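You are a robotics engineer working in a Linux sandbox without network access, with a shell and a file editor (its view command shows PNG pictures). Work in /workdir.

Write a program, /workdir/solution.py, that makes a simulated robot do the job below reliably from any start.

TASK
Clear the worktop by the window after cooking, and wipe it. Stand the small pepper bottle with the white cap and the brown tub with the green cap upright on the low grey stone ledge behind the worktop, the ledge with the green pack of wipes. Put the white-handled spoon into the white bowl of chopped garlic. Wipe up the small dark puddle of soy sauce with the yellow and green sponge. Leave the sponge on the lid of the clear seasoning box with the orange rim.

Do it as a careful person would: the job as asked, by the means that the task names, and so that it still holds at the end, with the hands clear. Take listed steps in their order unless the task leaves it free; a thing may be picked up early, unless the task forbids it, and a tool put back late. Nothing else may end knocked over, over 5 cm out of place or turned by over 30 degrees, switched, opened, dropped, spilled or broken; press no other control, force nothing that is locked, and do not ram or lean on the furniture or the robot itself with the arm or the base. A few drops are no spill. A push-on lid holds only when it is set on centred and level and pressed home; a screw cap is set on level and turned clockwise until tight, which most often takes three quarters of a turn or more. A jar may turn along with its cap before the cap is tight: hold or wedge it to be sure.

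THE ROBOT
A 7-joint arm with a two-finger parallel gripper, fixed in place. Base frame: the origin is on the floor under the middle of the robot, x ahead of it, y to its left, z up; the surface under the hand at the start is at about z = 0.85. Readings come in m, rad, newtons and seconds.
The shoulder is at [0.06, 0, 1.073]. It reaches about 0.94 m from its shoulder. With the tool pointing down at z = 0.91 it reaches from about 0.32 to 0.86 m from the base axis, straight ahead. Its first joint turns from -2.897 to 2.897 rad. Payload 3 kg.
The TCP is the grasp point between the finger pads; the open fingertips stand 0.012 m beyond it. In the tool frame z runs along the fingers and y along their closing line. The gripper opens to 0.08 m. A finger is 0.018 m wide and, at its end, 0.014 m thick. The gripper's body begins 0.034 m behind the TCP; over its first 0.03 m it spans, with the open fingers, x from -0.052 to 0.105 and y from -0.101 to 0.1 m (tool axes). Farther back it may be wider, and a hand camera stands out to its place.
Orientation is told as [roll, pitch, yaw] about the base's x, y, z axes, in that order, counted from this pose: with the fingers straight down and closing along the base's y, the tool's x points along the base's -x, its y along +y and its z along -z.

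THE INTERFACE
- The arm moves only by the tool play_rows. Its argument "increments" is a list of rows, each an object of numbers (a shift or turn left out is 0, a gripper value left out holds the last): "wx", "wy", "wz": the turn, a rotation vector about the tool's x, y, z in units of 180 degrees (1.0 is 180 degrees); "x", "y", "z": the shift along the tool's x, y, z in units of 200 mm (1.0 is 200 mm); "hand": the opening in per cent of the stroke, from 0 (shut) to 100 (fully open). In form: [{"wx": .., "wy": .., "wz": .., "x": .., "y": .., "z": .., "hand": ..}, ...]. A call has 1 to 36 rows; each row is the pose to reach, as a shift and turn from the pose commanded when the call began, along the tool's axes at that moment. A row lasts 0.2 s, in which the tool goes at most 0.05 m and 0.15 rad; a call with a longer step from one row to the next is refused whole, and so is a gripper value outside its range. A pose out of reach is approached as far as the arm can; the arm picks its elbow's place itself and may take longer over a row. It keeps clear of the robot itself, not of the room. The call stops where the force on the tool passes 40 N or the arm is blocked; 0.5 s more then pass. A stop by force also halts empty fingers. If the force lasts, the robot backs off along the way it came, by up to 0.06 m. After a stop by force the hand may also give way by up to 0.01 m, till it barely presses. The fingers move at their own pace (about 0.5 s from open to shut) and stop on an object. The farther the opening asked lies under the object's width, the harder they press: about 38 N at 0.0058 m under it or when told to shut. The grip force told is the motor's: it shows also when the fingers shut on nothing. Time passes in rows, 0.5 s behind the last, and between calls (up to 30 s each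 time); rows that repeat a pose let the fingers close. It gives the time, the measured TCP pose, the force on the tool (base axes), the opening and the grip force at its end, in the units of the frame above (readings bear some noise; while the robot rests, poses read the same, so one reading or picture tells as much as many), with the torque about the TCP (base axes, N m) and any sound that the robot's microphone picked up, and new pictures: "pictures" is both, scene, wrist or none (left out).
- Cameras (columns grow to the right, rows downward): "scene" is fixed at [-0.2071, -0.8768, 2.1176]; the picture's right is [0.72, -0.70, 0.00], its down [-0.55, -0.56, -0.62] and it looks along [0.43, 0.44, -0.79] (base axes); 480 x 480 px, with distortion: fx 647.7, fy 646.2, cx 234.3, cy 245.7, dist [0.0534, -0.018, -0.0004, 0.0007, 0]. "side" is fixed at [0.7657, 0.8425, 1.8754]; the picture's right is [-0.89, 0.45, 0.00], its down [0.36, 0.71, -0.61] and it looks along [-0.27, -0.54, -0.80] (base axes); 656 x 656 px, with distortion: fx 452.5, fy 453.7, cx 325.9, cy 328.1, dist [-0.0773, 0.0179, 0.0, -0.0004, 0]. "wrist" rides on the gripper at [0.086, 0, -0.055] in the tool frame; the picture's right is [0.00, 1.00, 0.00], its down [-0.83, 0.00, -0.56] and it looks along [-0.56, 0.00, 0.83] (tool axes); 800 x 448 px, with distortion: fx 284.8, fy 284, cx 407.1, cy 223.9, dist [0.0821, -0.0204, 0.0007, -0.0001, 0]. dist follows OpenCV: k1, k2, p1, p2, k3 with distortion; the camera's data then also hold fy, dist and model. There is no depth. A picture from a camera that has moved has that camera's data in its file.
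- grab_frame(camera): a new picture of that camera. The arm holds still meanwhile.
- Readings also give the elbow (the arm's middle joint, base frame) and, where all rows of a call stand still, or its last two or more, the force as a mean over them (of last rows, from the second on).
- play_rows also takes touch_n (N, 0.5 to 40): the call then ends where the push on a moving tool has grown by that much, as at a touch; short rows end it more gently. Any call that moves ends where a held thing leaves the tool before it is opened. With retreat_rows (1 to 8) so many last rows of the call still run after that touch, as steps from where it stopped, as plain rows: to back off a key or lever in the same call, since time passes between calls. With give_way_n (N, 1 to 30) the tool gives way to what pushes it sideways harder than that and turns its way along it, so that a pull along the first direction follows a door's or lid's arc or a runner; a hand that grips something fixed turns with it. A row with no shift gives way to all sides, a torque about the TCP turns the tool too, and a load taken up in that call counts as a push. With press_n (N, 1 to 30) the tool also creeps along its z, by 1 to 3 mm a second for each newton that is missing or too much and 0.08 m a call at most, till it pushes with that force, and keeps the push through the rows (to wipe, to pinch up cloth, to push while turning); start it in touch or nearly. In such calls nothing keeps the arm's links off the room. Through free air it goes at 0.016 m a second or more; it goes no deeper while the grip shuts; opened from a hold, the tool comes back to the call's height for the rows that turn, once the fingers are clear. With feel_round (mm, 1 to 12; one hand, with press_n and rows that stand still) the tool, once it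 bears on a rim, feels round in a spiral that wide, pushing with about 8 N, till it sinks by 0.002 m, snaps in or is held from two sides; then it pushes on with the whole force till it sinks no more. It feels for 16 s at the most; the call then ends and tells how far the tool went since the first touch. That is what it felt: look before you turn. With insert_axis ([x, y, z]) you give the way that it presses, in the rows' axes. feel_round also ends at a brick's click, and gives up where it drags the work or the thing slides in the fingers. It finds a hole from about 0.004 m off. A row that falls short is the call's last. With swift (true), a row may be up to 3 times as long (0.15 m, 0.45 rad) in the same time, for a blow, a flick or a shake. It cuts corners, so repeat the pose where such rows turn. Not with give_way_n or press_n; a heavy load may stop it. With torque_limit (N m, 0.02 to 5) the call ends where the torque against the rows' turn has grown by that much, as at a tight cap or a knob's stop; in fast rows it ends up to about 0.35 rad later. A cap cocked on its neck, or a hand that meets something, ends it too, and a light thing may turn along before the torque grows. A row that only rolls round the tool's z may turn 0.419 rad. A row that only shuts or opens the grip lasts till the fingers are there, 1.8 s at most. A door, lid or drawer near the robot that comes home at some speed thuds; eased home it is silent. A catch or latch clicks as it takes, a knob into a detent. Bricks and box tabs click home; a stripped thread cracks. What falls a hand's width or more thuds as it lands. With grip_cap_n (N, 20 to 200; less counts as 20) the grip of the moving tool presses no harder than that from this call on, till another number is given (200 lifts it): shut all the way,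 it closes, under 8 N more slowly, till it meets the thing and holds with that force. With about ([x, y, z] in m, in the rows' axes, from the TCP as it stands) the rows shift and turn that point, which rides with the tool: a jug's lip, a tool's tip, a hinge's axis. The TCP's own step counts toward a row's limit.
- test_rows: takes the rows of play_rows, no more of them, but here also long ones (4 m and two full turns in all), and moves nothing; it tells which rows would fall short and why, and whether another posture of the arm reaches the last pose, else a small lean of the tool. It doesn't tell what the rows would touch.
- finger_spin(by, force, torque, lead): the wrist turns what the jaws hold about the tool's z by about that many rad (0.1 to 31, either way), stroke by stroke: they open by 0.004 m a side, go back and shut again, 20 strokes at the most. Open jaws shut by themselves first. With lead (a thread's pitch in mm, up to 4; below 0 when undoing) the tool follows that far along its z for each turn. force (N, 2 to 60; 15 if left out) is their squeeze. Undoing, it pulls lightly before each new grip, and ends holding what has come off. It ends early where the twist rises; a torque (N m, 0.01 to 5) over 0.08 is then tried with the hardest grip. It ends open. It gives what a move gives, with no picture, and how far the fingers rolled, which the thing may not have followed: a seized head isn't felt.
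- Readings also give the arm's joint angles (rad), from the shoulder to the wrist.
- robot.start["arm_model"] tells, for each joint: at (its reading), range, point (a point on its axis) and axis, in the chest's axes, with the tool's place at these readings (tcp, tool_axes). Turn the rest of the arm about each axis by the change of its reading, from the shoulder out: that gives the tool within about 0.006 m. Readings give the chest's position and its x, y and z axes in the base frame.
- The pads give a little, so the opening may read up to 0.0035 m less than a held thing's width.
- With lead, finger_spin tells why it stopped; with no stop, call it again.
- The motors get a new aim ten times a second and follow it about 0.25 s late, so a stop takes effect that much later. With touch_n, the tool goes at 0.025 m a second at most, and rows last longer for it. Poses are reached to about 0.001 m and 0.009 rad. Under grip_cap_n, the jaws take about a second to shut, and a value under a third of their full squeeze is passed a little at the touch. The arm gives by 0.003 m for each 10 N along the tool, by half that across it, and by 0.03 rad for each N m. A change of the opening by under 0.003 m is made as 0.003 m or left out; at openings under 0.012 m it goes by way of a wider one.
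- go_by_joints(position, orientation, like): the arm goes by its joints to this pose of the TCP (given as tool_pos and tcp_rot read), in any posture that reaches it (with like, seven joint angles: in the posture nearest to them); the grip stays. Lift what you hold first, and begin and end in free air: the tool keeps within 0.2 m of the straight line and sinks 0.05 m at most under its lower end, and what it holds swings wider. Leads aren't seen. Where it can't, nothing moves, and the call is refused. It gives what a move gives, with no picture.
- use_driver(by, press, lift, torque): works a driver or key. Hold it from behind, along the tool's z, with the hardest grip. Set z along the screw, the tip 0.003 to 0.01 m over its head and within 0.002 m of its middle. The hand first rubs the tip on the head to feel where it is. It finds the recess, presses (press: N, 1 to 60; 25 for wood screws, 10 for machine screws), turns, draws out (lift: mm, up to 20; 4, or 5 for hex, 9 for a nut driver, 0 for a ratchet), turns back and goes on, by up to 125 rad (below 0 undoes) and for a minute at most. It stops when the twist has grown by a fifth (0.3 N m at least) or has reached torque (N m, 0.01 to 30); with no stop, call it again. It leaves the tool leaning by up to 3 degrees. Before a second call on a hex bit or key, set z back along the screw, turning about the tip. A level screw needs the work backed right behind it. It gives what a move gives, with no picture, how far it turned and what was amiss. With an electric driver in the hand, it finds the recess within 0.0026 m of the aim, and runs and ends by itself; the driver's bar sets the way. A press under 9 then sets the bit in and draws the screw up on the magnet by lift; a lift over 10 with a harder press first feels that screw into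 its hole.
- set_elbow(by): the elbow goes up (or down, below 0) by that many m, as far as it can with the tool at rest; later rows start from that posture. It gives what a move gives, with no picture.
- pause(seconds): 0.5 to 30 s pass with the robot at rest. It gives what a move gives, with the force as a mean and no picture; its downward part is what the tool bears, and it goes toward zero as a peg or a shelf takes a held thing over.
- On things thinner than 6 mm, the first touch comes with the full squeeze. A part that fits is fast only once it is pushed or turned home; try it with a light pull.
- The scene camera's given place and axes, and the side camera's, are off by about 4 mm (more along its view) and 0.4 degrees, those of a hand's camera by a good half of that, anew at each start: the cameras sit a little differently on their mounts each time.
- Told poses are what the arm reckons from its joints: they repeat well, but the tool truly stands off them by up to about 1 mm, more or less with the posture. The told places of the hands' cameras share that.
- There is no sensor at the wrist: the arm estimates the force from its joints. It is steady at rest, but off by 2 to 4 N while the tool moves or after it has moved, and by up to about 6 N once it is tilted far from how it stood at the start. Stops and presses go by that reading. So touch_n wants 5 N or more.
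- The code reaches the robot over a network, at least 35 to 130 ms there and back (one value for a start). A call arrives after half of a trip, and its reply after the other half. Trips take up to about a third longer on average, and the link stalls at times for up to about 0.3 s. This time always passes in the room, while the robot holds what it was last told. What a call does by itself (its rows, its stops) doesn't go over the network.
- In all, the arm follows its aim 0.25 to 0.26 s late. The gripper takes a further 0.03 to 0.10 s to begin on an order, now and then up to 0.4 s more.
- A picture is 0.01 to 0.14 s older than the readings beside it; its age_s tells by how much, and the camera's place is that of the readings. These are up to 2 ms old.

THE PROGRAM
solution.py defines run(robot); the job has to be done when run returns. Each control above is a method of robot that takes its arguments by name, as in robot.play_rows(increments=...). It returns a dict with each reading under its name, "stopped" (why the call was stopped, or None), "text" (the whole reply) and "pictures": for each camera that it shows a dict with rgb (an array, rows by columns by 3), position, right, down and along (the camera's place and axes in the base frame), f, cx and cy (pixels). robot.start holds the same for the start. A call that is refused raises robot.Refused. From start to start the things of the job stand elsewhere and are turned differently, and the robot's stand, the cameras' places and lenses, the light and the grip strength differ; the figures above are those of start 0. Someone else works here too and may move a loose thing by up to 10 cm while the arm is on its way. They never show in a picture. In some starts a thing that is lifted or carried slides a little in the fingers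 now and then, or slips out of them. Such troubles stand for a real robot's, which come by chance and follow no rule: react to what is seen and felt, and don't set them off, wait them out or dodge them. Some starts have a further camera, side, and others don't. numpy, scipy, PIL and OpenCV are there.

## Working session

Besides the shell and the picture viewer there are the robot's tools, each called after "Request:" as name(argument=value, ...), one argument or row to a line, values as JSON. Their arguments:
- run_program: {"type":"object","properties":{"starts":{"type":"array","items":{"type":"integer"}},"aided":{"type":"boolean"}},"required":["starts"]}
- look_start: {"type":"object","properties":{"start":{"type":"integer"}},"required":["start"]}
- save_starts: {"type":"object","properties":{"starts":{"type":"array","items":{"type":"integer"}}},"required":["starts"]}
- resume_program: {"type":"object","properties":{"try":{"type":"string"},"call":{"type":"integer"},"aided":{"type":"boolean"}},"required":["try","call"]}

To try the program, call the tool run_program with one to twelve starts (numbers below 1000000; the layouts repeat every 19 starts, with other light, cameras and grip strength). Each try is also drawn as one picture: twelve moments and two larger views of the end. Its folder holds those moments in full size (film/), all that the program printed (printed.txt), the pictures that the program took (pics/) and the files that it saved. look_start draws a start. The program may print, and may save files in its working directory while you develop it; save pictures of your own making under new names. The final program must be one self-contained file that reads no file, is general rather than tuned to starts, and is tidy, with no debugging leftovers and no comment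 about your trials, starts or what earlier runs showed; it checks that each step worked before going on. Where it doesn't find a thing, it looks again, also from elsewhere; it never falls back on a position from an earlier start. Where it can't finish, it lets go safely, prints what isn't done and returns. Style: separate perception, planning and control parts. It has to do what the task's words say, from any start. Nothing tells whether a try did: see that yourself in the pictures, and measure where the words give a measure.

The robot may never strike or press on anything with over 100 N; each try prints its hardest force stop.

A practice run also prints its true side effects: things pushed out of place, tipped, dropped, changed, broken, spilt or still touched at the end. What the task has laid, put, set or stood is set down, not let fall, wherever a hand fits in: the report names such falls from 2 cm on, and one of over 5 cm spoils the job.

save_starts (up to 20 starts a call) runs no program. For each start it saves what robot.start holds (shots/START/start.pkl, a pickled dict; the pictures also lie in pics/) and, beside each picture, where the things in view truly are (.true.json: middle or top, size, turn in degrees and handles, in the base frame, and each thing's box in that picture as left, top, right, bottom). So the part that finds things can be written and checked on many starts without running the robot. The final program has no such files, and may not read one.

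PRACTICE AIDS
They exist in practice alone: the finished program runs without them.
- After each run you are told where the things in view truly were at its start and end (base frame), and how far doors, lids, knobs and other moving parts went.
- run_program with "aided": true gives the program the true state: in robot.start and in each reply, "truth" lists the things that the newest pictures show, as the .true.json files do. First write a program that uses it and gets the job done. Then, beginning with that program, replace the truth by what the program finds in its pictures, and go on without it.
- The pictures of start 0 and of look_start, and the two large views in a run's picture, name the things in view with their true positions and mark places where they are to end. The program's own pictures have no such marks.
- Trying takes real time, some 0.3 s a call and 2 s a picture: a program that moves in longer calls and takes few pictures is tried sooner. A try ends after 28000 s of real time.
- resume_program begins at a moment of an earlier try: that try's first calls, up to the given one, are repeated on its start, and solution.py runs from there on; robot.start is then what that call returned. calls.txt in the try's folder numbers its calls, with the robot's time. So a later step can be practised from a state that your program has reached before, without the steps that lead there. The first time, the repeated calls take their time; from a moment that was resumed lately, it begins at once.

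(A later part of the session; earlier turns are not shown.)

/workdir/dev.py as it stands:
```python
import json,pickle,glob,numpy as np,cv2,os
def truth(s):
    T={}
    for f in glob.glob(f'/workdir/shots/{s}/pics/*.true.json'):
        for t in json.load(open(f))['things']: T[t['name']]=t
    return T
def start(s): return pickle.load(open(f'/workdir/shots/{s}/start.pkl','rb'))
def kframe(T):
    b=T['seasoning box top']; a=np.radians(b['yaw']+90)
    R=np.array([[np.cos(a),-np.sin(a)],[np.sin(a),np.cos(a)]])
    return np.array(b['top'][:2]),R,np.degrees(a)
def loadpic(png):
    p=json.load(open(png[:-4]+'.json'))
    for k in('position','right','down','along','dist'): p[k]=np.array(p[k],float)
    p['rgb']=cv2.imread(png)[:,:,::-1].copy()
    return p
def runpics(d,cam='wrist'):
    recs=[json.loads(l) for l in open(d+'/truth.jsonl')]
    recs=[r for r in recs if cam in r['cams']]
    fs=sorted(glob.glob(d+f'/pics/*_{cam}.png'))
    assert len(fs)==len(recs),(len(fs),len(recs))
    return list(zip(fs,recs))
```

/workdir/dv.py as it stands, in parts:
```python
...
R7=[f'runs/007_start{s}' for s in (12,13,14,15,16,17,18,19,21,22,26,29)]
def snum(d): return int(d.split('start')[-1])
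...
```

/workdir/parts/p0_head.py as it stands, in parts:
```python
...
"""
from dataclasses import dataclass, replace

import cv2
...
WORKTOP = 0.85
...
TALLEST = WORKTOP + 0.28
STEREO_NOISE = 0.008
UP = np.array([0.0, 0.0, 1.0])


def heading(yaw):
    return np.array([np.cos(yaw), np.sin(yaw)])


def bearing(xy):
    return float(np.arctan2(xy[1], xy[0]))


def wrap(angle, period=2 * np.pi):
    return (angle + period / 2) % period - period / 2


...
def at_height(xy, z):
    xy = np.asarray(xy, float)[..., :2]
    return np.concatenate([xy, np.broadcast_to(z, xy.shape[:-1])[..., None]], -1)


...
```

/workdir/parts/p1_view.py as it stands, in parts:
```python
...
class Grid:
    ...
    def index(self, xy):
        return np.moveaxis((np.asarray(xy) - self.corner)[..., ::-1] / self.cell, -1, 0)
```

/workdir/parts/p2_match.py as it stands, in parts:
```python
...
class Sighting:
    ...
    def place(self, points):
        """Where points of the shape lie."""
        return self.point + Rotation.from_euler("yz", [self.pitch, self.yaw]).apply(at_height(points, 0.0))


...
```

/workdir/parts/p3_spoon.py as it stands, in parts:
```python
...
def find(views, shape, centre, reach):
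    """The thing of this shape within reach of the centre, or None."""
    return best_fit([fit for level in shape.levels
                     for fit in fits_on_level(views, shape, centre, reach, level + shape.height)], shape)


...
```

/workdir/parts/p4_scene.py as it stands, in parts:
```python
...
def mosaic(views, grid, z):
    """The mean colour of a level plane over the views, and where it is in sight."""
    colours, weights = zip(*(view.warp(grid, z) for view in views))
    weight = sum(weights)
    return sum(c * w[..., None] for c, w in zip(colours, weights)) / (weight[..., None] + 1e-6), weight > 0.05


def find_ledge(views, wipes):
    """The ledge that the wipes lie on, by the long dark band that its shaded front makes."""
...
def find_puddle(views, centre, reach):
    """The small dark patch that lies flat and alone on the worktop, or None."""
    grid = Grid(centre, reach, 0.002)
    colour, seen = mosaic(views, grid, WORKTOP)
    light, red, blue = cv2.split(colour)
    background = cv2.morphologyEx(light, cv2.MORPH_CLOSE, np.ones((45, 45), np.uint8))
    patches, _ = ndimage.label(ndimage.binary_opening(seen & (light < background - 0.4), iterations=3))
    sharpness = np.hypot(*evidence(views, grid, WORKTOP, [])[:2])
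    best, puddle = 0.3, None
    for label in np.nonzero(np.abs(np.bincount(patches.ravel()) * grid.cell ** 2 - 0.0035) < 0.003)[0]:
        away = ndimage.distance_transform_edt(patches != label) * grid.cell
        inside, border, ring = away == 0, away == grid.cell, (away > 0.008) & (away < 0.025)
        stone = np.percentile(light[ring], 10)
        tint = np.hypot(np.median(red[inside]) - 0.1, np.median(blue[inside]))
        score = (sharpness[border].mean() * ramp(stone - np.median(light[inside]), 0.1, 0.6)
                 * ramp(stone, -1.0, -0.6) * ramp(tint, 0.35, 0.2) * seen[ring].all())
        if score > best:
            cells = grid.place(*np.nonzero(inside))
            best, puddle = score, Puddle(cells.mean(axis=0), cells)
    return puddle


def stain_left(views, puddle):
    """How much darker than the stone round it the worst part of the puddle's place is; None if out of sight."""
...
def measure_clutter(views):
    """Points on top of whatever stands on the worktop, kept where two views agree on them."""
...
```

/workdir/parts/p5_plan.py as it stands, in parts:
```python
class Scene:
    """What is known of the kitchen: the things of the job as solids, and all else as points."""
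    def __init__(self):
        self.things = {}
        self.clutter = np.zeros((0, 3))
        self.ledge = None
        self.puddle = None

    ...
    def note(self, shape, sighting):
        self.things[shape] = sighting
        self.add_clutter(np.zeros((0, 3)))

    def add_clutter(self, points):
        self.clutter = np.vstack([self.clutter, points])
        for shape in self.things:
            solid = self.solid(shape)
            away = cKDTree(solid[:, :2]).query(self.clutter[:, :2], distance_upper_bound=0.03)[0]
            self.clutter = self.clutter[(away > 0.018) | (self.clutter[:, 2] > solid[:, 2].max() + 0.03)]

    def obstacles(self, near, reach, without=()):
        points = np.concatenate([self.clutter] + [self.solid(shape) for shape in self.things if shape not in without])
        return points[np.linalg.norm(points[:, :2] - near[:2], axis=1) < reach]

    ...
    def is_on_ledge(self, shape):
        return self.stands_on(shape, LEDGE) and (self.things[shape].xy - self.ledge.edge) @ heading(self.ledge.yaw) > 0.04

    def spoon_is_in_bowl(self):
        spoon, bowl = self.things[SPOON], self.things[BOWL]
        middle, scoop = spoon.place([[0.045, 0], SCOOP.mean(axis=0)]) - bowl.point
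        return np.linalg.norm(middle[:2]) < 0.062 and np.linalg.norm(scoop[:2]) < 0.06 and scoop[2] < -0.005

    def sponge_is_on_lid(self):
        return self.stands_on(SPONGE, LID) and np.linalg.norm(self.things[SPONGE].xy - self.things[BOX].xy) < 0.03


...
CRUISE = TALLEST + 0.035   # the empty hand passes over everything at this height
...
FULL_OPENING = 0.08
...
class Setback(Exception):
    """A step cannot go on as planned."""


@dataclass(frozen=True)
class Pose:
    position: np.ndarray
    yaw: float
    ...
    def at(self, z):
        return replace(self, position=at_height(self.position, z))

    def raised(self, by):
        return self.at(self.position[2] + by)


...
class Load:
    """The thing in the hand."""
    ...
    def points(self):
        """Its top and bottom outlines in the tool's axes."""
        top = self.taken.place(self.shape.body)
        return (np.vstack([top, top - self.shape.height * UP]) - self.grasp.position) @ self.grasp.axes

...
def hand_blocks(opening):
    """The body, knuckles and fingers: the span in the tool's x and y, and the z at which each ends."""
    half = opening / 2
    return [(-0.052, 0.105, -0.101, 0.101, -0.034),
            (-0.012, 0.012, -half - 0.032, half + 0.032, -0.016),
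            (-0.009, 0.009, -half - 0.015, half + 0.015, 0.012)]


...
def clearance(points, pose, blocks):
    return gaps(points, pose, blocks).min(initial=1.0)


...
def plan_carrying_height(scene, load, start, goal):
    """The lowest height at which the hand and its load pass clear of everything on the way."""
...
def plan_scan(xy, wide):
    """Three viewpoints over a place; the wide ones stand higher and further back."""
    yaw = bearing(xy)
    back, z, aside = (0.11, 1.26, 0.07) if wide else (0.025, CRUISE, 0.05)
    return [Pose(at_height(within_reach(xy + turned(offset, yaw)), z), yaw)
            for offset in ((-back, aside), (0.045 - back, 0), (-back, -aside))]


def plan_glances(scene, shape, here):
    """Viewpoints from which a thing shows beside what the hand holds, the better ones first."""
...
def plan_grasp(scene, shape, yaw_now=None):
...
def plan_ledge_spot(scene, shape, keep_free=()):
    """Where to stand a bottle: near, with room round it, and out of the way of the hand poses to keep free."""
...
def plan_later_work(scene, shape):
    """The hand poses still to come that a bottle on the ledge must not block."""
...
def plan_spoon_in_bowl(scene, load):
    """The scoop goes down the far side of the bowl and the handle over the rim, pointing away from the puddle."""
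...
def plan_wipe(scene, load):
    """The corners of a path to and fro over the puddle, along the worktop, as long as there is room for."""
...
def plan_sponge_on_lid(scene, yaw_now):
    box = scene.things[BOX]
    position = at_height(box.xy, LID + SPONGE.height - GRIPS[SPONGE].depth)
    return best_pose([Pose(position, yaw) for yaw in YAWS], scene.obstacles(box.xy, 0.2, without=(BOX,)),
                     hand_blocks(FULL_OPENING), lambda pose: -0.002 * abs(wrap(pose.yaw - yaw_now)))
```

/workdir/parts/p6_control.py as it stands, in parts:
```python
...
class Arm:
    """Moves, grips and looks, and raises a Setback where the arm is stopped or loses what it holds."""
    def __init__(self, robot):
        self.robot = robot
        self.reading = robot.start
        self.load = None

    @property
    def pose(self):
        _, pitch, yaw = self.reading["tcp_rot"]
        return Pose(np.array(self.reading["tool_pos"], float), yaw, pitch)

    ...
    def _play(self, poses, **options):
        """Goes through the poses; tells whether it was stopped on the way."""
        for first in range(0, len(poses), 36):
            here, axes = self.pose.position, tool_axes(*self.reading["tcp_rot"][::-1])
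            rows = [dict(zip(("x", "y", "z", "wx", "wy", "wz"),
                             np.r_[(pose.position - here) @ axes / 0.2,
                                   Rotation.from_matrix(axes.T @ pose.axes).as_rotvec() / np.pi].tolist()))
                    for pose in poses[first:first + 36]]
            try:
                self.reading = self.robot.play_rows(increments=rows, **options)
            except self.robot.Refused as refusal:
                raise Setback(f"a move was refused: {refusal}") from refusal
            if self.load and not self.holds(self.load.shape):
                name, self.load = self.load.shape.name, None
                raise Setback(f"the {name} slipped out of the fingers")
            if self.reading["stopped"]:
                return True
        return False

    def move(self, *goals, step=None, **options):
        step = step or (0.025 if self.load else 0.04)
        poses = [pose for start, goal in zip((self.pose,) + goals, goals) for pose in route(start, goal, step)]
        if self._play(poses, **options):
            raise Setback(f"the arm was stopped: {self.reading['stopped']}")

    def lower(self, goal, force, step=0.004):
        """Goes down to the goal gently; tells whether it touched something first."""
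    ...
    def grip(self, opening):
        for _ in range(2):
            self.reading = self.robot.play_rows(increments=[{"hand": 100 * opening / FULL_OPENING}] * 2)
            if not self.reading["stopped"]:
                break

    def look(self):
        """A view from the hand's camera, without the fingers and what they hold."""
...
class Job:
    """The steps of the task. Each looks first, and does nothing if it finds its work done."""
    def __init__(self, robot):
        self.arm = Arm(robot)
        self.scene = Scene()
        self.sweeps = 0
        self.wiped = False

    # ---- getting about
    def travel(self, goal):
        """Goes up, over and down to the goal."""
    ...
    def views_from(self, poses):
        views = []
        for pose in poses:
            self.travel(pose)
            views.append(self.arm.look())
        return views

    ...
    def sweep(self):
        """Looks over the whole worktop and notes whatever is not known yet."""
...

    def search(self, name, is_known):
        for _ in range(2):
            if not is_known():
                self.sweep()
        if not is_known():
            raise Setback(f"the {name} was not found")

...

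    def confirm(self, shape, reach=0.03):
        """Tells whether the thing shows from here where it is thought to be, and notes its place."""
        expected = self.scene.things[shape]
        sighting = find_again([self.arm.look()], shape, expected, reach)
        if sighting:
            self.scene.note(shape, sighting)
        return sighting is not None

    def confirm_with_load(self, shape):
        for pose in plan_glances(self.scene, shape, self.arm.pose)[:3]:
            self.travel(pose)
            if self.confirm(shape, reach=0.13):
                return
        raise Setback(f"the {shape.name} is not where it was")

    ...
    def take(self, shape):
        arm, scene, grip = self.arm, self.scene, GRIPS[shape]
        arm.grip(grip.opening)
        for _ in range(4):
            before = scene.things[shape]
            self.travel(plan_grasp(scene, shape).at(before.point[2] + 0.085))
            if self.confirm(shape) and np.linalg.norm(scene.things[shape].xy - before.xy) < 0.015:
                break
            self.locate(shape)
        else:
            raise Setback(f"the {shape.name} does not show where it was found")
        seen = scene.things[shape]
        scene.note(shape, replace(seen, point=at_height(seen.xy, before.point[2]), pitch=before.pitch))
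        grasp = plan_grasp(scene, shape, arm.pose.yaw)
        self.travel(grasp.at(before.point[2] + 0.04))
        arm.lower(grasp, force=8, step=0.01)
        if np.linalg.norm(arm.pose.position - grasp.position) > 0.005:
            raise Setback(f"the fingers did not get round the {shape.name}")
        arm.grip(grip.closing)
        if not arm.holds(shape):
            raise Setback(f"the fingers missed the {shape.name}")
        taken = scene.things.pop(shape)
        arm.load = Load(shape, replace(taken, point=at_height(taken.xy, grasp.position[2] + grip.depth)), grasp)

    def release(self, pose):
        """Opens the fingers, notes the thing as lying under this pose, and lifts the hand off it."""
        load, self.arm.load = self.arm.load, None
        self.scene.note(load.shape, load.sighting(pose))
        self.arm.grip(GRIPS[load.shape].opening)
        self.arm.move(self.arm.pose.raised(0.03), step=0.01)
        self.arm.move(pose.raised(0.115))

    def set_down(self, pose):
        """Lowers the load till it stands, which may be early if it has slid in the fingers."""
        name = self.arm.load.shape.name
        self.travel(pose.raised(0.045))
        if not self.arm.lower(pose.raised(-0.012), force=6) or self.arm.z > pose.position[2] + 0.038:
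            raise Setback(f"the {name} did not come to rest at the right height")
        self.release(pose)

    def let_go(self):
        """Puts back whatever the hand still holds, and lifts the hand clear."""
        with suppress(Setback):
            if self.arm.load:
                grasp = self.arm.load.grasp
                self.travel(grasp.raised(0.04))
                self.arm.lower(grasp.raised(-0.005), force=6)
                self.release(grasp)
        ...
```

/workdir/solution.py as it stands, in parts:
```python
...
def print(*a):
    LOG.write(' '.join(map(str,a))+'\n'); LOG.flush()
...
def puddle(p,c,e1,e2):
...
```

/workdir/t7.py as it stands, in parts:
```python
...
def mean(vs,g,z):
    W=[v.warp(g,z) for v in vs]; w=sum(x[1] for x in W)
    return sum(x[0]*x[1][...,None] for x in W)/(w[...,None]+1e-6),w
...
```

```bash
cd /workdir && python - <<'EOF'
s=open('parts/p6_control.py').read()
s=s[:s.index("    def let_go(self):")]+'''    def let_go(self):
        """Puts back whatever the hand still holds, or else sets it down on the spot, and lifts the hand clear."""
        arm = self.arm
        with suppress(Setback):
            if arm.load:
                grasp = arm.load.grasp
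                self.travel(grasp.raised(0.04))
                arm.lower(grasp.raised(-0.005), force=6)
                self.release(grasp)
        with suppress(Setback):
            if arm.load:
                arm.lower(arm.pose.at(WORKTOP), force=6)
                self.release(arm.pose)
        if arm.lost:
            self.scene.last_seen[arm.lost.shape] = arm.lost.sighting(arm.pose).xy
        arm.grip(arm.opening)
        arm.lost = None
        with suppress(Setback):
            arm.move(arm.pose.at(max(arm.z, CRUISE)), step=0.02)

    # ---- the steps

    def survey(self):
        here = self.arm.pose
        self.arm.move(replace(here, position=at_height(0.36 * heading(bearing(here.position)), 1.26)))
        self.arm.grip(FULL_OPENING)
        self.sweep()

    def stand_on_ledge(self, shape):
        scene = self.scene
        self.search("ledge", lambda: scene.ledge)
        self.locate(shape)
        if scene.is_on_ledge(shape):
            return
        spot = plan_ledge_spot(scene, shape, plan_later_work(scene, shape))
        self.take(shape)
        self.set_down(spot)
        if not (self.confirm(shape) and scene.is_on_ledge(shape)):
            raise Setback(f"the {shape.name} does not show upright on the ledge")

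    def put_spoon_in_bowl(self):
        arm, scene = self.arm, self.scene
        self.locate(BOWL)
        self.locate(SPOON)
        if scene.spoon_is_in_bowl():
            return
        self.take(SPOON)
        self.confirm_with_load(BOWL)
        pose = plan_spoon_in_bowl(scene, arm.load)
        self.travel(pose.raised(0.05))
        arm.lower(pose, force=6)
        if arm.z > pose.position[2] + 0.02:
            raise Setback("the spoon did not go down into the bowl")
        self.release(arm.pose)
        if not (self.confirm(SPOON) and scene.spoon_is_in_bowl()):
            raise Setback("the spoon does not show in the bowl")

    def wipe_puddle(self):
        arm, scene = self.arm, self.scene
        self.search("puddle", lambda: scene.puddle)
        scene.add_clutter(measure_clutter(self.views_from(plan_scan(scene.puddle.xy, wide=False))))
        self.locate(SPONGE)
        self.take(SPONGE)
        for _ in range(4):
            start, *corners = plan_wipe(scene, arm.load)
            self.travel(start.raised(0.035))
            if not arm.lower(start.raised(-0.012), force=5) or arm.z > start.position[2] + 0.02:
                raise Setback("the sponge did not come down on the worktop")
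            arm.move(*[corner.at(arm.z) for corner in corners], step=0.01, press_n=6)
            self.travel(Pose(at_height(scene.puddle.xy + 0.035 * heading(start.yaw), WORKTOP + 0.18), start.yaw))
            stain = stain_left([arm.look()], scene.puddle)
            if stain is not None and stain < CLEAN:
                return
        raise Setback("a stain still shows")

    def leave_sponge_on_lid(self):
        if not self.arm.load:
            self.locate(BOX)
            self.locate(SPONGE)
            if self.scene.sponge_is_on_lid():
                return
            self.take(SPONGE)
        self.confirm_with_load(BOX)
        self.set_down(plan_sponge_on_lid(self.scene, self.arm.pose.yaw))
        if not (self.confirm(SPONGE) and self.scene.sponge_is_on_lid()):
            raise Setback("the sponge does not show on the lid")

    def attempt(self, step):
        """Tries a step a few times; returns None once it has worked, or else the last reason why not."""
        reason = None
        for _ in range(5):
            try:
                return step()
            except Setback as setback:
                reason = setback
                self.let_go()
                if isinstance(reason, Missing):
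                    break
        return reason

    def is_still_there(self, shape):
        with suppress(Setback):
            self.travel(plan_scan(self.scene.last_seen[shape], wide=False)[1])
            return self.confirm(shape, reach=0.015)
        return False


def run(robot):
    job = Job(robot)
    steps = [("stand the pepper bottle on the ledge", PEPPER, lambda: job.stand_on_ledge(PEPPER)),
             ("stand the tub on the ledge", TUB, lambda: job.stand_on_ledge(TUB)),
             ("put the spoon into the bowl", SPOON, job.put_spoon_in_bowl),
             ("wipe up the puddle", None, job.wipe_puddle),
             ("leave the sponge on the lid", SPONGE, job.leave_sponge_on_lid)]
    job.attempt(job.survey)
    reasons = {task: job.attempt(step) for task, _, step in steps}
    for task, shape, step in steps:
        if shape and not reasons[task] and not job.is_still_there(shape):
            reasons[task] = job.attempt(step)
    job.let_go()
    undone = [f"Not done: {task} ({reason})." for task, reason in reasons.items() if reason]
    print("\\n".join(undone) or "All done.")
'''
s=s.replace('''        self.load = None

    @property
    def pose''','''        self.load = None
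        self.lost = None  # a load that has slipped out
        self.opening = FULL_OPENING

    @property
    def pose''')
s=s.replace('''                name, self.load = self.load.shape.name, None
                raise Setback(f"the {name} slipped out of the fingers")''','''                self.lost, self.load = self.load, None
                raise Setback(f"the {self.lost.shape.name} slipped out of the fingers")''')
s=s.replace("        self.wiped = False\n","")
old=s[s.index("    def search(self"):s.index("    def confirm(self")]
new='''    def search(self, name, is_found):
        """Sweeps the worktop again, from other places, until the thing is found."""
        for sweeps_left in (2, 1, 0):
            if is_found():
                return
            if sweeps_left:
                self.sweep()
        raise Missing(f"the {name} was not found")

    def scan_for(self, shape):
        """Looks closely for a thing round where it was last seen; tells whether it is there."""
        scene = self.scene
        scene.things.pop(shape, None)
        for wide in (False, True) if shape in scene.last_seen else ():
            views = self.views_from(plan_scan(scene.last_seen[shape], wide))
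            sighting = find(views, shape, scene.last_seen[shape], 0.25 if wide else 0.17)
            if sighting:
                scene.note(shape, sighting)
                scene.add_clutter(measure_clutter(views))
                return True
        scene.last_seen.pop(shape, None)
        return False

    def locate(self, shape):
        self.search(shape.name, lambda: self.scan_for(shape))

'''
s=s.replace(old,new)
s=s.replace("        arm.grip(grip.opening)\n        for _ in range(4):\n            before","        arm.opening = grip.opening\n        for _ in range(4):\n            before")
s=s.replace("        self.travel(grasp.at(before.point[2] + 0.04))\n","        arm.grip(grip.opening)\n        self.travel(grasp.at(before.point[2] + 0.04))\n")
open('parts/p6_control.py','w').write(s)

s=open('parts/p5_plan.py').read()
s=s.replace("        self.things = {}\n","        self.things = {}\n        self.last_seen = {}\n")
s=s.replace("        self.things[shape] = sighting\n","        self.things[shape] = sighting\n        self.last_seen[shape] = sighting.place(shape.body.mean(axis=0))[:2]\n")
s=s.replace('''    """A step cannot go on as planned."""
''','''    """A step cannot go on as planned."""


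class Missing(Setback):
    """Something that a step needs is nowhere to be seen."""
''')
open('parts/p5_plan.py','w').write(s)
s=open('parts/p0_head.py').read()
s=s.replace("from dataclasses import dataclass, replace\n","from contextlib import suppress\nfrom dataclasses import dataclass, replace\nfrom itertools import takewhile\n")
s=s.replace("STEREO_NOISE = 0.008\n","STEREO_NOISE = 0.008\nCLEAN = 0.07\nEVERYWHERE = (np.array([0.1, 0.0]), 0.85)\n")
open('parts/p0_head.py','w').write(s)
EOF
cat > trace.py <<'EOF'


# ---- dev trace
import time as _time, traceback as _tb, json as _json
_LOG = open('log.txt', 'w'); _T0 = _time.time(); _ARM = [None]
def _f(x):
    if isinstance(x, Shape): return x.name
    if isinstance(x, Pose): return 'P(%.3f %.3f %.3f y%.0f p%.0f tw%.1f)' % (*x.position, np.degrees(x.yaw), np.degrees(x.pitch), x.twist)
    if isinstance(x, Sighting): return 'S(%.3f %.3f %.3f y%.0f p%.0f s%.2f)' % (*x.point, np.degrees(x.yaw), np.degrees(x.pitch), x.score)
    if isinstance(x, Puddle): return 'Puddle%s n%d' % (np.round(x.xy, 3), len(x.cells))
    if isinstance(x, (float, np.floating)): return '%.3f' % x
    if isinstance(x, (list, tuple)): return '[' + ' '.join(_f(y) for y in x[:4]) + ']'
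    if isinstance(x, (View, Scene, Job, Arm, Load)): return ''
    if isinstance(x, np.ndarray): return str(np.round(x, 3)) if x.size < 5 else 'arr%s' % (x.shape,)
    return str(x)
def _log(*a):
    r = _ARM[0].reading if _ARM[0] else {'t': 0}
    _LOG.write('%5.0f t%6.1f ' % (_time.time() - _T0, r['t']) + ' '.join(map(str, a)) + '\n'); _LOG.flush()
def _wrap(owner, name, state=False):
    fn = owner[name] if isinstance(owner, dict) else getattr(owner, name)
    def w(*a, **k):
        if a and isinstance(a[0], Job): _ARM[0] = a[0].arm
        try: r = fn(*a, **k)
        except Setback as e:
            _log('  !!', name, e); raise
        except Exception:
            _log(_tb.format_exc()); raise
        d = _ARM[0].reading if _ARM[0] else None
        _log(name, ' '.join(_f(x) for x in a if not isinstance(x, list)), '->', _f(r), *([_f(_ARM[0].pose), 'w%.4f g%.1f' % (d['grip_width'], d['grip_force']), 'F', np.round(d['contact_force'], 1), 'elb%.2f' % d['elbow'][2]] if state else []))
        return r
    if isinstance(owner, dict): owner[name] = w
    else: setattr(owner, name, w)
for _n in 'find find_again find_ledge find_puddle stain_left plan_grasp plan_ledge_spot plan_spoon_in_bowl plan_wipe plan_sponge_on_lid plan_carrying_height'.split(): _wrap(globals(), _n)
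for _n in 'lower grip'.split(): _wrap(Arm, _n, True)
for _n in 'sweep attempt let_go'.split(): _wrap(Job, _n, True)
_bp = best_pose
def best_pose(poses, points, blocks, bonus=lambda pose: 0.0):
    p = _bp(poses, points, blocks, bonus); _log('   clearance %.3f' % clearance(points, p, blocks)); return p
_play = Arm._play
def _p(self, poses, **o):
    w0 = self.reading['grip_width']
    try: return _play(self, poses, **o)
    finally:
        d = self.reading
        if d['stopped'] and 'as much as was asked' not in d['stopped']: _log('  STOP', d['stopped'][:150], _f(self.pose))
        if abs(d['grip_width'] - w0) > 0.002: _log('  WIDTH %.4f > %.4f g%.1f' % (w0, d['grip_width'], d['grip_force']), _f(self.pose))
        if not d['stopped'] and 'press_n' not in o and np.linalg.norm(self.pose.position - poses[-1].position) > 0.005: _log('  SHORT', _f(poses[-1]), _f(self.pose))
        if d['elbow'][2] < 1.12: _log('  LOWELBOW', d['elbow'])
        for l in d['text'].split('\n'):
            if 'sound' in l or 'heard' in l: _log('  SOUND', l)
Arm._play = _p
_look = Arm.look
def _l(self):
    v = _look(self); d = self.reading
    with open('truth.jsonl', 'a') as f: f.write(_json.dumps(dict(t=d['t'], cams={'wrist': 0}, w=d['grip_width'], pos=list(d['tool_pos']), rot=list(d['tcp_rot']), load=self.load.points.tolist() if self.load else None, truth=d.get('truth'))) + '\n')
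    return v
Arm.look = _l
EOF
cat > build.sh <<'EOF'
#!/bin/bash
cd /workdir
cat parts/p*.py > clean.py
if [ "$1" = dev ]; then cat clean.py trace.py > solution.py; else cp clean.py solution.py; fi
python -m py_compile solution.py && wc -l clean.py
EOF
chmod +x build.sh; ./build.sh dev; python -m pyflakes clean.py 2>/dev/null | head
cat > t12.py <<'EOF'
from dv import *
exec(open('clean.py').read())
from multiprocessing import Pool
cv2.setNumThreads(1)
def one(d):
    T=truth(snum(d)); o,R,a=kframe(T); vs=sweep(d); sc=Scene(); t0=time.time()
    K=lambda p:'(%.2f %.2f %.3f y%.0f tw%.1f)'%(*((p.position[:2]-o)@R),p.position[2],np.degrees(wrap(p.yaw-np.radians(a))),p.twist)
    out=[d[-7:]]
    for sh in (BOX,BOWL,PEPPER,TUB,SPONGE,SPOON):
        s=find(vs,sh,*((sc.things[BOX].xy,0.2) if sh is SPOON else EVERYWHERE))
        if s: sc.note(sh,s)
        else: out.append('MISSING '+sh.name)
    t=T['white-handled spoon']; s=sc.things[SPOON]
    out.append('spoon s%.2f e%.3f y%.0f p%.0f'%(s.score,np.linalg.norm(s.place([0.045,0])-t['centre']),np.degrees(wrap(s.yaw-np.radians(t['yaw']))),np.degrees(s.pitch)-t['tilt']))
    sc.ledge=find_ledge(vs,find(vs,WIPES,*EVERYWHERE)); sc.puddle=find_puddle(vs,*EVERYWHERE); sc.add_clutter(measure_clutter(vs))
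    for k in (12,16,20,24,28): sc.add_clutter(measure_clutter(views(d,[k,k+1,k+2])))
    import pickle; pickle.dump(({k.name:v for k,v in sc.things.items()},sc.clutter,sc.ledge,sc.puddle),open(f'v/scene{snum(d)}.pkl','wb'))
    out.append('%.0fs n%d puddle %s'%(time.time()-t0,len(sc.clutter),np.round((sc.puddle.xy-o)@R,3)))
    return ' | '.join(out)
if __name__=='__main__':
  with Pool(2) as p:
    for l in p.imap(one,R7): print(l)
EOF
time python t12.py
```

```text
1134 clean.py
start12 | spoon s0.56 e0.003 y0 p1 | 50s n15921 puddle [-0.074 -0.457]
start13 | spoon s0.67 e0.009 y1 p2 | 48s n11791 puddle [-0.056 -0.99 ]
start14 | spoon s0.68 e0.007 y0 p0 | 48s n17086 puddle [-0.074 -0.46 ]
start15 | spoon s0.69 e0.010 y0 p3 | 48s n15039 puddle [-0.073 -0.454]
start16 | spoon s0.62 e0.005 y-0 p1 | 48s n15162 puddle [-0.077 -0.455]
start17 | spoon s0.63 e0.008 y-0 p1 | 48s n12105 puddle [-0.076 -0.461]
start18 | spoon s0.71 e0.004 y-1 p0 | 48s n14366 puddle [-0.077 -0.459]
start19 | spoon s0.50 e0.007 y-0 p-0 | 49s n14398 puddle [-0.078 -0.46 ]
start21 | spoon s0.65 e0.006 y-0 p-0 | 48s n15843 puddle [-0.076 -0.454]
start22 | spoon s0.55 e0.018 y1 p-3 | 48s n12686 puddle [-0.071 -0.455]
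start26 | spoon s0.62 e0.005 y-1 p-1 | 47s n15609 puddle [-0.072 -0.462]
start29 | spoon s0.72 e0.004 y0 p0 | 47s n16285 puddle [-0.077 -0.458]
real	4m52.108s
user	9m12.523s
sys	0m20.249s
```

```bash
cd /workdir && python - <<'EOF'
s=open('parts/p4_scene.py').read()
s=s.replace("""    colour, seen = mosaic(views, grid, WORKTOP)
    light, red, blue""","""    colour, seen = mosaic(views, grid, WORKTOP)
    seen = ndimage.binary_erosion(seen)
    light, red, blue""")
s=s.replace("""(away > 0.008) & (away < 0.025)
        stone""","""(away > 0.008) & (away < 0.025)
        stone""").replace("* seen[ring].all())","* seen[away < 0.025].all())")
open('parts/p4_scene.py','w').write(s)
EOF
./build.sh dev; cat > t13.py <<'EOF'
from dv import *
exec(open('clean.py').read())
import pickle
SH={s.name:s for s in (BOX,BOWL,PEPPER,TUB,SPONGE,SPOON)}
_bp=best_pose; LAST=[0]
def best_pose(poses,points,blocks,bonus=lambda p:0.):
    p=_bp(poses,points,blocks,bonus); LAST[0]=clearance(points,p,blocks); return p
for d in R7:
    T=truth(snum(d)); o,R,a=kframe(T); sc=Scene(); t0=time.time()
    th,sc.clutter,sc.ledge,sc.puddle=pickle.load(open(f'v/scene{snum(d)}.pkl','rb')); sc.things={SH[k]:v for k,v in th.items()}
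    if snum(d)==13: sc.puddle=find_puddle(sweep(d),*EVERYWHERE)
    K=lambda p:'(%.2f %.2f %.3f y%.0f tw%.1f c%.0f)'%(*((p.position[:2]-o)@R),p.position[2],np.degrees(wrap(p.yaw-np.radians(a))),p.twist,1000*LAST[0])
    out=[d[-7:]]
    def take(sh):
        g=plan_grasp(sc,sh); out.append('\n  '+sh.name[:6]+K(g)); t=sc.things.pop(sh); return Load(sh,t,g)
    try:
        for sh in (PEPPER,TUB):
            spot=plan_ledge_spot(sc,sh,plan_later_work(sc,sh)); k=K(spot); L=take(sh); out+=[k,'h%.2f'%plan_carrying_height(sc,L,L.grasp,spot.raised(0.045))]; sc.note(sh,L.sighting(spot))
        L=take(SPOON); out.append('flip' if abs(wrap(L.grasp.yaw-L.taken.yaw))>1 else ''); g=plan_glances(sc,BOWL,L.grasp)[0]; out.append('gl'+K(g))
        p=plan_spoon_in_bowl(sc,L); out+=[K(p),'h%.2f'%plan_carrying_height(sc,L,L.grasp,p.raised(0.05))]; sc.note(SPOON,L.sighting(p)); out.append(str(sc.spoon_is_in_bowl()))
        L=take(SPONGE); w=plan_wipe(sc,L); LAST[0]=min(clearance(sc.obstacles(sc.puddle.xy,0.3),p,hand_blocks(0.045)) for p in w); out+=[K(w[0]),K(w[1]),'h%.2f'%plan_carrying_height(sc,L,L.grasp,w[0].raised(0.035))]
        out.append(K(plan_sponge_on_lid(sc,w[0].yaw)))
    except Setback as e: out.append('SETBACK %s'%e)
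    print(' '.join(out),'%.0fs'%(time.time()-t0))
EOF
python t13.py
```

```text
1135 clean.py
start12 
  pepper(0.02 -0.11 0.931 y90 tw0.6 c12) (0.33 -0.08 0.966 y2 tw-0.9 c29) h1.11 
  tub(-0.07 0.22 0.915 y105 tw0.1 c31) (0.20 0.30 0.950 y92 tw0.1 c37) h0.99 
  spoon(0.05 0.00 0.946 y-68 tw-2.4 c25) flip gl(-0.03 -0.15 1.068 y0 tw-0.9 c25) (-0.00 -0.16 0.935 y75 tw0.4 c56) h1.01 True 
  sponge(-0.07 -0.63 0.873 y-28 tw-0.3 c20) (-0.07 -0.53 0.873 y92 tw1.6 c15) (-0.08 -0.40 0.873 y92 tw1.4 c15) h0.91 (-0.00 0.00 0.955 y90 tw0.3 c39) 1s
start13 
  pepper(-0.01 -0.11 0.931 y90 tw0.8 c30) (0.30 0.00 0.966 y31 tw-0.4 c31) h1.10 
  tub(-0.07 0.14 0.915 y-30 tw-1.8 c18) (0.19 0.30 0.950 y61 tw-0.2 c26) h1.04 
  spoon(-0.06 -0.00 0.946 y27 tw-0.6 c81)  gl(-0.07 -0.18 1.068 y15 tw-0.3 c81) (-0.06 -0.18 0.927 y-75 tw-1.9 c54) h1.01 True 
  sponge(-0.04 -0.71 0.873 y-27 tw-0.3 c-3) (-0.07 -0.53 0.873 y76 tw1.3 c13) (-0.08 -0.43 0.873 y76 tw1.2 c13) h0.94 (-0.00 0.00 0.955 y75 tw0.3 c46) 2s
start14 
  pepper(0.01 -0.11 0.931 y90 tw0.9 c20) (0.33 -0.02 0.966 y1 tw-0.8 c20) h1.11 
  tub(-0.03 0.22 0.915 y15 tw-1.2 c33) (0.20 0.28 0.950 y61 tw-0.2 c25) h1.02 
  spoon(0.02 0.01 0.946 y-17 tw-1.2 c36) flip gl(0.02 -0.16 1.068 y-15 tw-0.8 c36) (0.04 -0.18 0.928 y60 tw0.5 c25) h1.01 True 
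  sponge(-0.06 -0.75 0.873 y-18 tw0.0 c-5) (-0.07 -0.53 0.873 y76 tw1.5 c10) (-0.08 -0.40 0.873 y76 tw1.4 c10) h0.95 (0.00 -0.00 0.955 y75 tw0.4 c41) 1s
start15 
  pepper(-0.03 -0.13 0.931 y105 tw1.1 c35) (0.33 -0.08 0.966 y2 tw-0.8 c22) h1.12 
  tub(-0.07 0.15 0.915 y-30 tw-2.0 c19) (0.20 0.30 0.950 y92 tw0.2 c26) h1.04 
  spoon(-0.07 -0.02 0.946 y30 tw-0.5 c86)  gl(-0.02 -0.20 1.068 y15 tw-0.3 c86) (0.03 -0.21 0.925 y-105 tw-2.4 c33) h1.01 True 
  sponge(-0.08 -0.69 0.873 y15 tw0.6 c27) (-0.07 -0.52 0.873 y47 tw1.0 c11) (-0.07 -0.45 0.873 y47 tw0.9 c11) h0.94 (-0.00 0.00 0.955 y45 tw-0.3 c37) 1s
start16 
  pepper(0.02 -0.12 0.931 y60 tw0.4 c11) (0.31 -0.08 0.966 y2 tw-0.7 c26) h1.10 
  tub(-0.04 0.20 0.915 y-45 tw-2.1 c30) (0.20 0.28 0.950 y62 tw-0.2 c34) h1.02 
  spoon(0.02 0.04 0.946 y-77 tw-2.3 c32)  gl(-0.06 -0.19 1.068 y0 tw-0.4 c32) (-0.07 -0.20 0.938 y-75 tw-1.7 c75) h1.02 True 
  sponge(-0.07 -0.58 0.873 y-50 tw-0.7 c27) (-0.07 -0.52 0.873 y92 tw1.7 c12) (-0.08 -0.44 0.873 y92 tw1.6 c12) h0.91 (-0.00 0.00 0.955 y90 tw0.7 c36) 1s
start17 
  pepper(-0.01 -0.11 0.931 y90 tw0.8 c25) (0.31 -0.12 0.966 y61 tw0.3 c22) h1.11 
  tub(-0.04 0.22 0.915 y75 tw-0.1 c34) (0.20 0.28 0.950 y61 tw-0.2 c34) h1.02 
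  spoon(0.03 -0.04 0.946 y-9 tw-1.1 c50) flip gl(0.02 -0.19 1.068 y-15 tw-0.9 c50) (0.05 -0.21 0.941 y60 tw0.5 c37) h1.02 True 
  sponge(-0.04 -0.57 0.873 y-32 tw-0.5 c25) (-0.07 -0.53 0.873 y91 tw1.6 c11) (-0.08 -0.43 0.873 y91 tw1.5 c11) h0.91 (0.00 -0.00 0.955 y90 tw0.6 c39) 1s
start18 
  pepper(-0.03 -0.12 0.931 y75 tw0.7 c23) (0.33 -0.08 0.966 y2 tw-0.7 c20) h1.11 
  tub(-0.07 0.17 0.915 y-45 tw-2.1 c31) (0.20 0.28 0.950 y62 tw-0.2 c28) h1.04 
  spoon(0.03 0.04 0.946 y48 tw-0.1 c40) flip gl(-0.11 -0.17 1.068 y30 tw0.1 c40) (-0.04 -0.17 0.933 y75 tw0.8 c45) h1.01 True 
  sponge(-0.09 -0.67 0.873 y-51 tw-0.6 c5) (-0.07 -0.53 0.873 y92 tw1.7 c12) (-0.08 -0.41 0.873 y92 tw1.6 c12) h0.94 (-0.00 -0.00 0.955 y90 tw0.7 c30) 1s
start19 
  pepper(0.01 -0.14 0.931 y90 tw1.1 c23) (0.32 -0.08 0.966 y1 tw-0.7 c28) h1.11 
  tub(-0.03 0.18 0.915 y-15 tw-1.5 c19) (0.20 0.30 0.950 y61 tw-0.2 c39) h1.03 
  spoon(0.01 -0.01 0.946 y91 tw0.8 c16)  gl(-0.08 -0.26 1.068 y60 tw0.9 c16) (0.00 -0.21 0.938 y-90 tw-1.9 c47) h1.08 True 
  sponge(-0.06 -0.70 0.873 y-69 tw-0.9 c37) (-0.08 -0.53 0.873 y61 tw1.3 c10) (-0.08 -0.44 0.873 y61 tw1.2 c10) h0.91 (-0.00 -0.00 0.955 y60 tw0.3 c41) 1s
start21 
  pepper(0.02 -0.11 0.931 y105 tw1.1 c11) (0.33 -0.10 0.966 y62 tw0.3 c31) h1.11 
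  tub(-0.05 0.18 0.915 y60 tw-0.4 c14) (0.20 0.30 0.950 y92 tw0.2 c28) h1.03 
  spoon(0.03 0.04 0.946 y56 tw-0.1 c37) flip gl(-0.03 -0.18 1.068 y0 tw-0.6 c37) (0.03 -0.20 0.932 y60 tw0.5 c26) h1.01 True 
  sponge(-0.09 -0.62 0.873 y-53 tw-0.7 c25) (-0.07 -0.52 0.873 y77 tw1.5 c11) (-0.08 -0.40 0.873 y77 tw1.3 c11) h0.91 (-0.00 0.00 0.955 y75 tw0.3 c44) 1s
start22 
  pepper(0.01 -0.12 0.931 y75 tw0.7 c27) (0.33 -0.07 0.966 y1 tw-0.7 c29) h1.10 
  tub(-0.07 0.17 0.915 y-45 tw-2.1 c25) (0.20 0.29 0.950 y61 tw-0.2 c32) h1.03 
  spoon(0.04 0.03 0.946 y79 tw0.4 c20)  gl(-0.07 -0.24 1.068 y60 tw0.7 c20) (0.01 -0.19 0.947 y-90 tw-2.1 c36) h1.09 True SETBACK there is no room for the hand 1s
start26 
  pepper(0.07 -0.11 0.931 y45 tw0.1 c-3) (0.31 -0.08 0.966 y2 tw-0.7 c22) h1.10 
  tub(-0.02 0.19 0.915 y30 tw-0.8 c14) (0.20 0.28 0.950 y62 tw-0.2 c32) h1.04 
  spoon(-0.02 0.04 0.946 y-54 tw-2.0 c48)  gl(-0.06 -0.11 1.068 y-15 tw-0.9 c48) (-0.11 -0.13 0.939 y-60 tw-1.6 c45) h1.02 True 
  sponge(-0.04 -0.67 0.873 y-12 tw0.0 c23) (-0.07 -0.39 0.873 y92 tw1.6 c15) (-0.07 -0.53 0.873 y92 tw1.7 c15) h0.93 (0.00 -0.00 0.955 y90 tw0.7 c32) 1s
start29 
  pepper(0.02 -0.12 0.931 y105 tw0.7 c12) (0.33 -0.08 0.966 y2 tw-1.0 c25) h1.11 
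  tub(-0.07 0.21 0.915 y105 tw0.0 c26) (0.20 0.30 0.950 y92 tw0.0 c31) h0.99 
  spoon(-0.02 0.00 0.946 y152 tw1.2 c45)  gl(0.04 -0.17 1.068 y-180 tw2.1 c45) (-0.01 -0.19 0.930 y-60 tw-2.0 c44) h1.07 True 
  sponge(-0.07 -0.71 0.873 y-8 tw0.1 c11) (-0.08 -0.39 0.873 y77 tw1.0 c11) (-0.07 -0.53 0.873 y77 tw1.4 c11) h0.91 (-0.00 -0.00 0.955 y75 tw-0.1 c43) 1s
```

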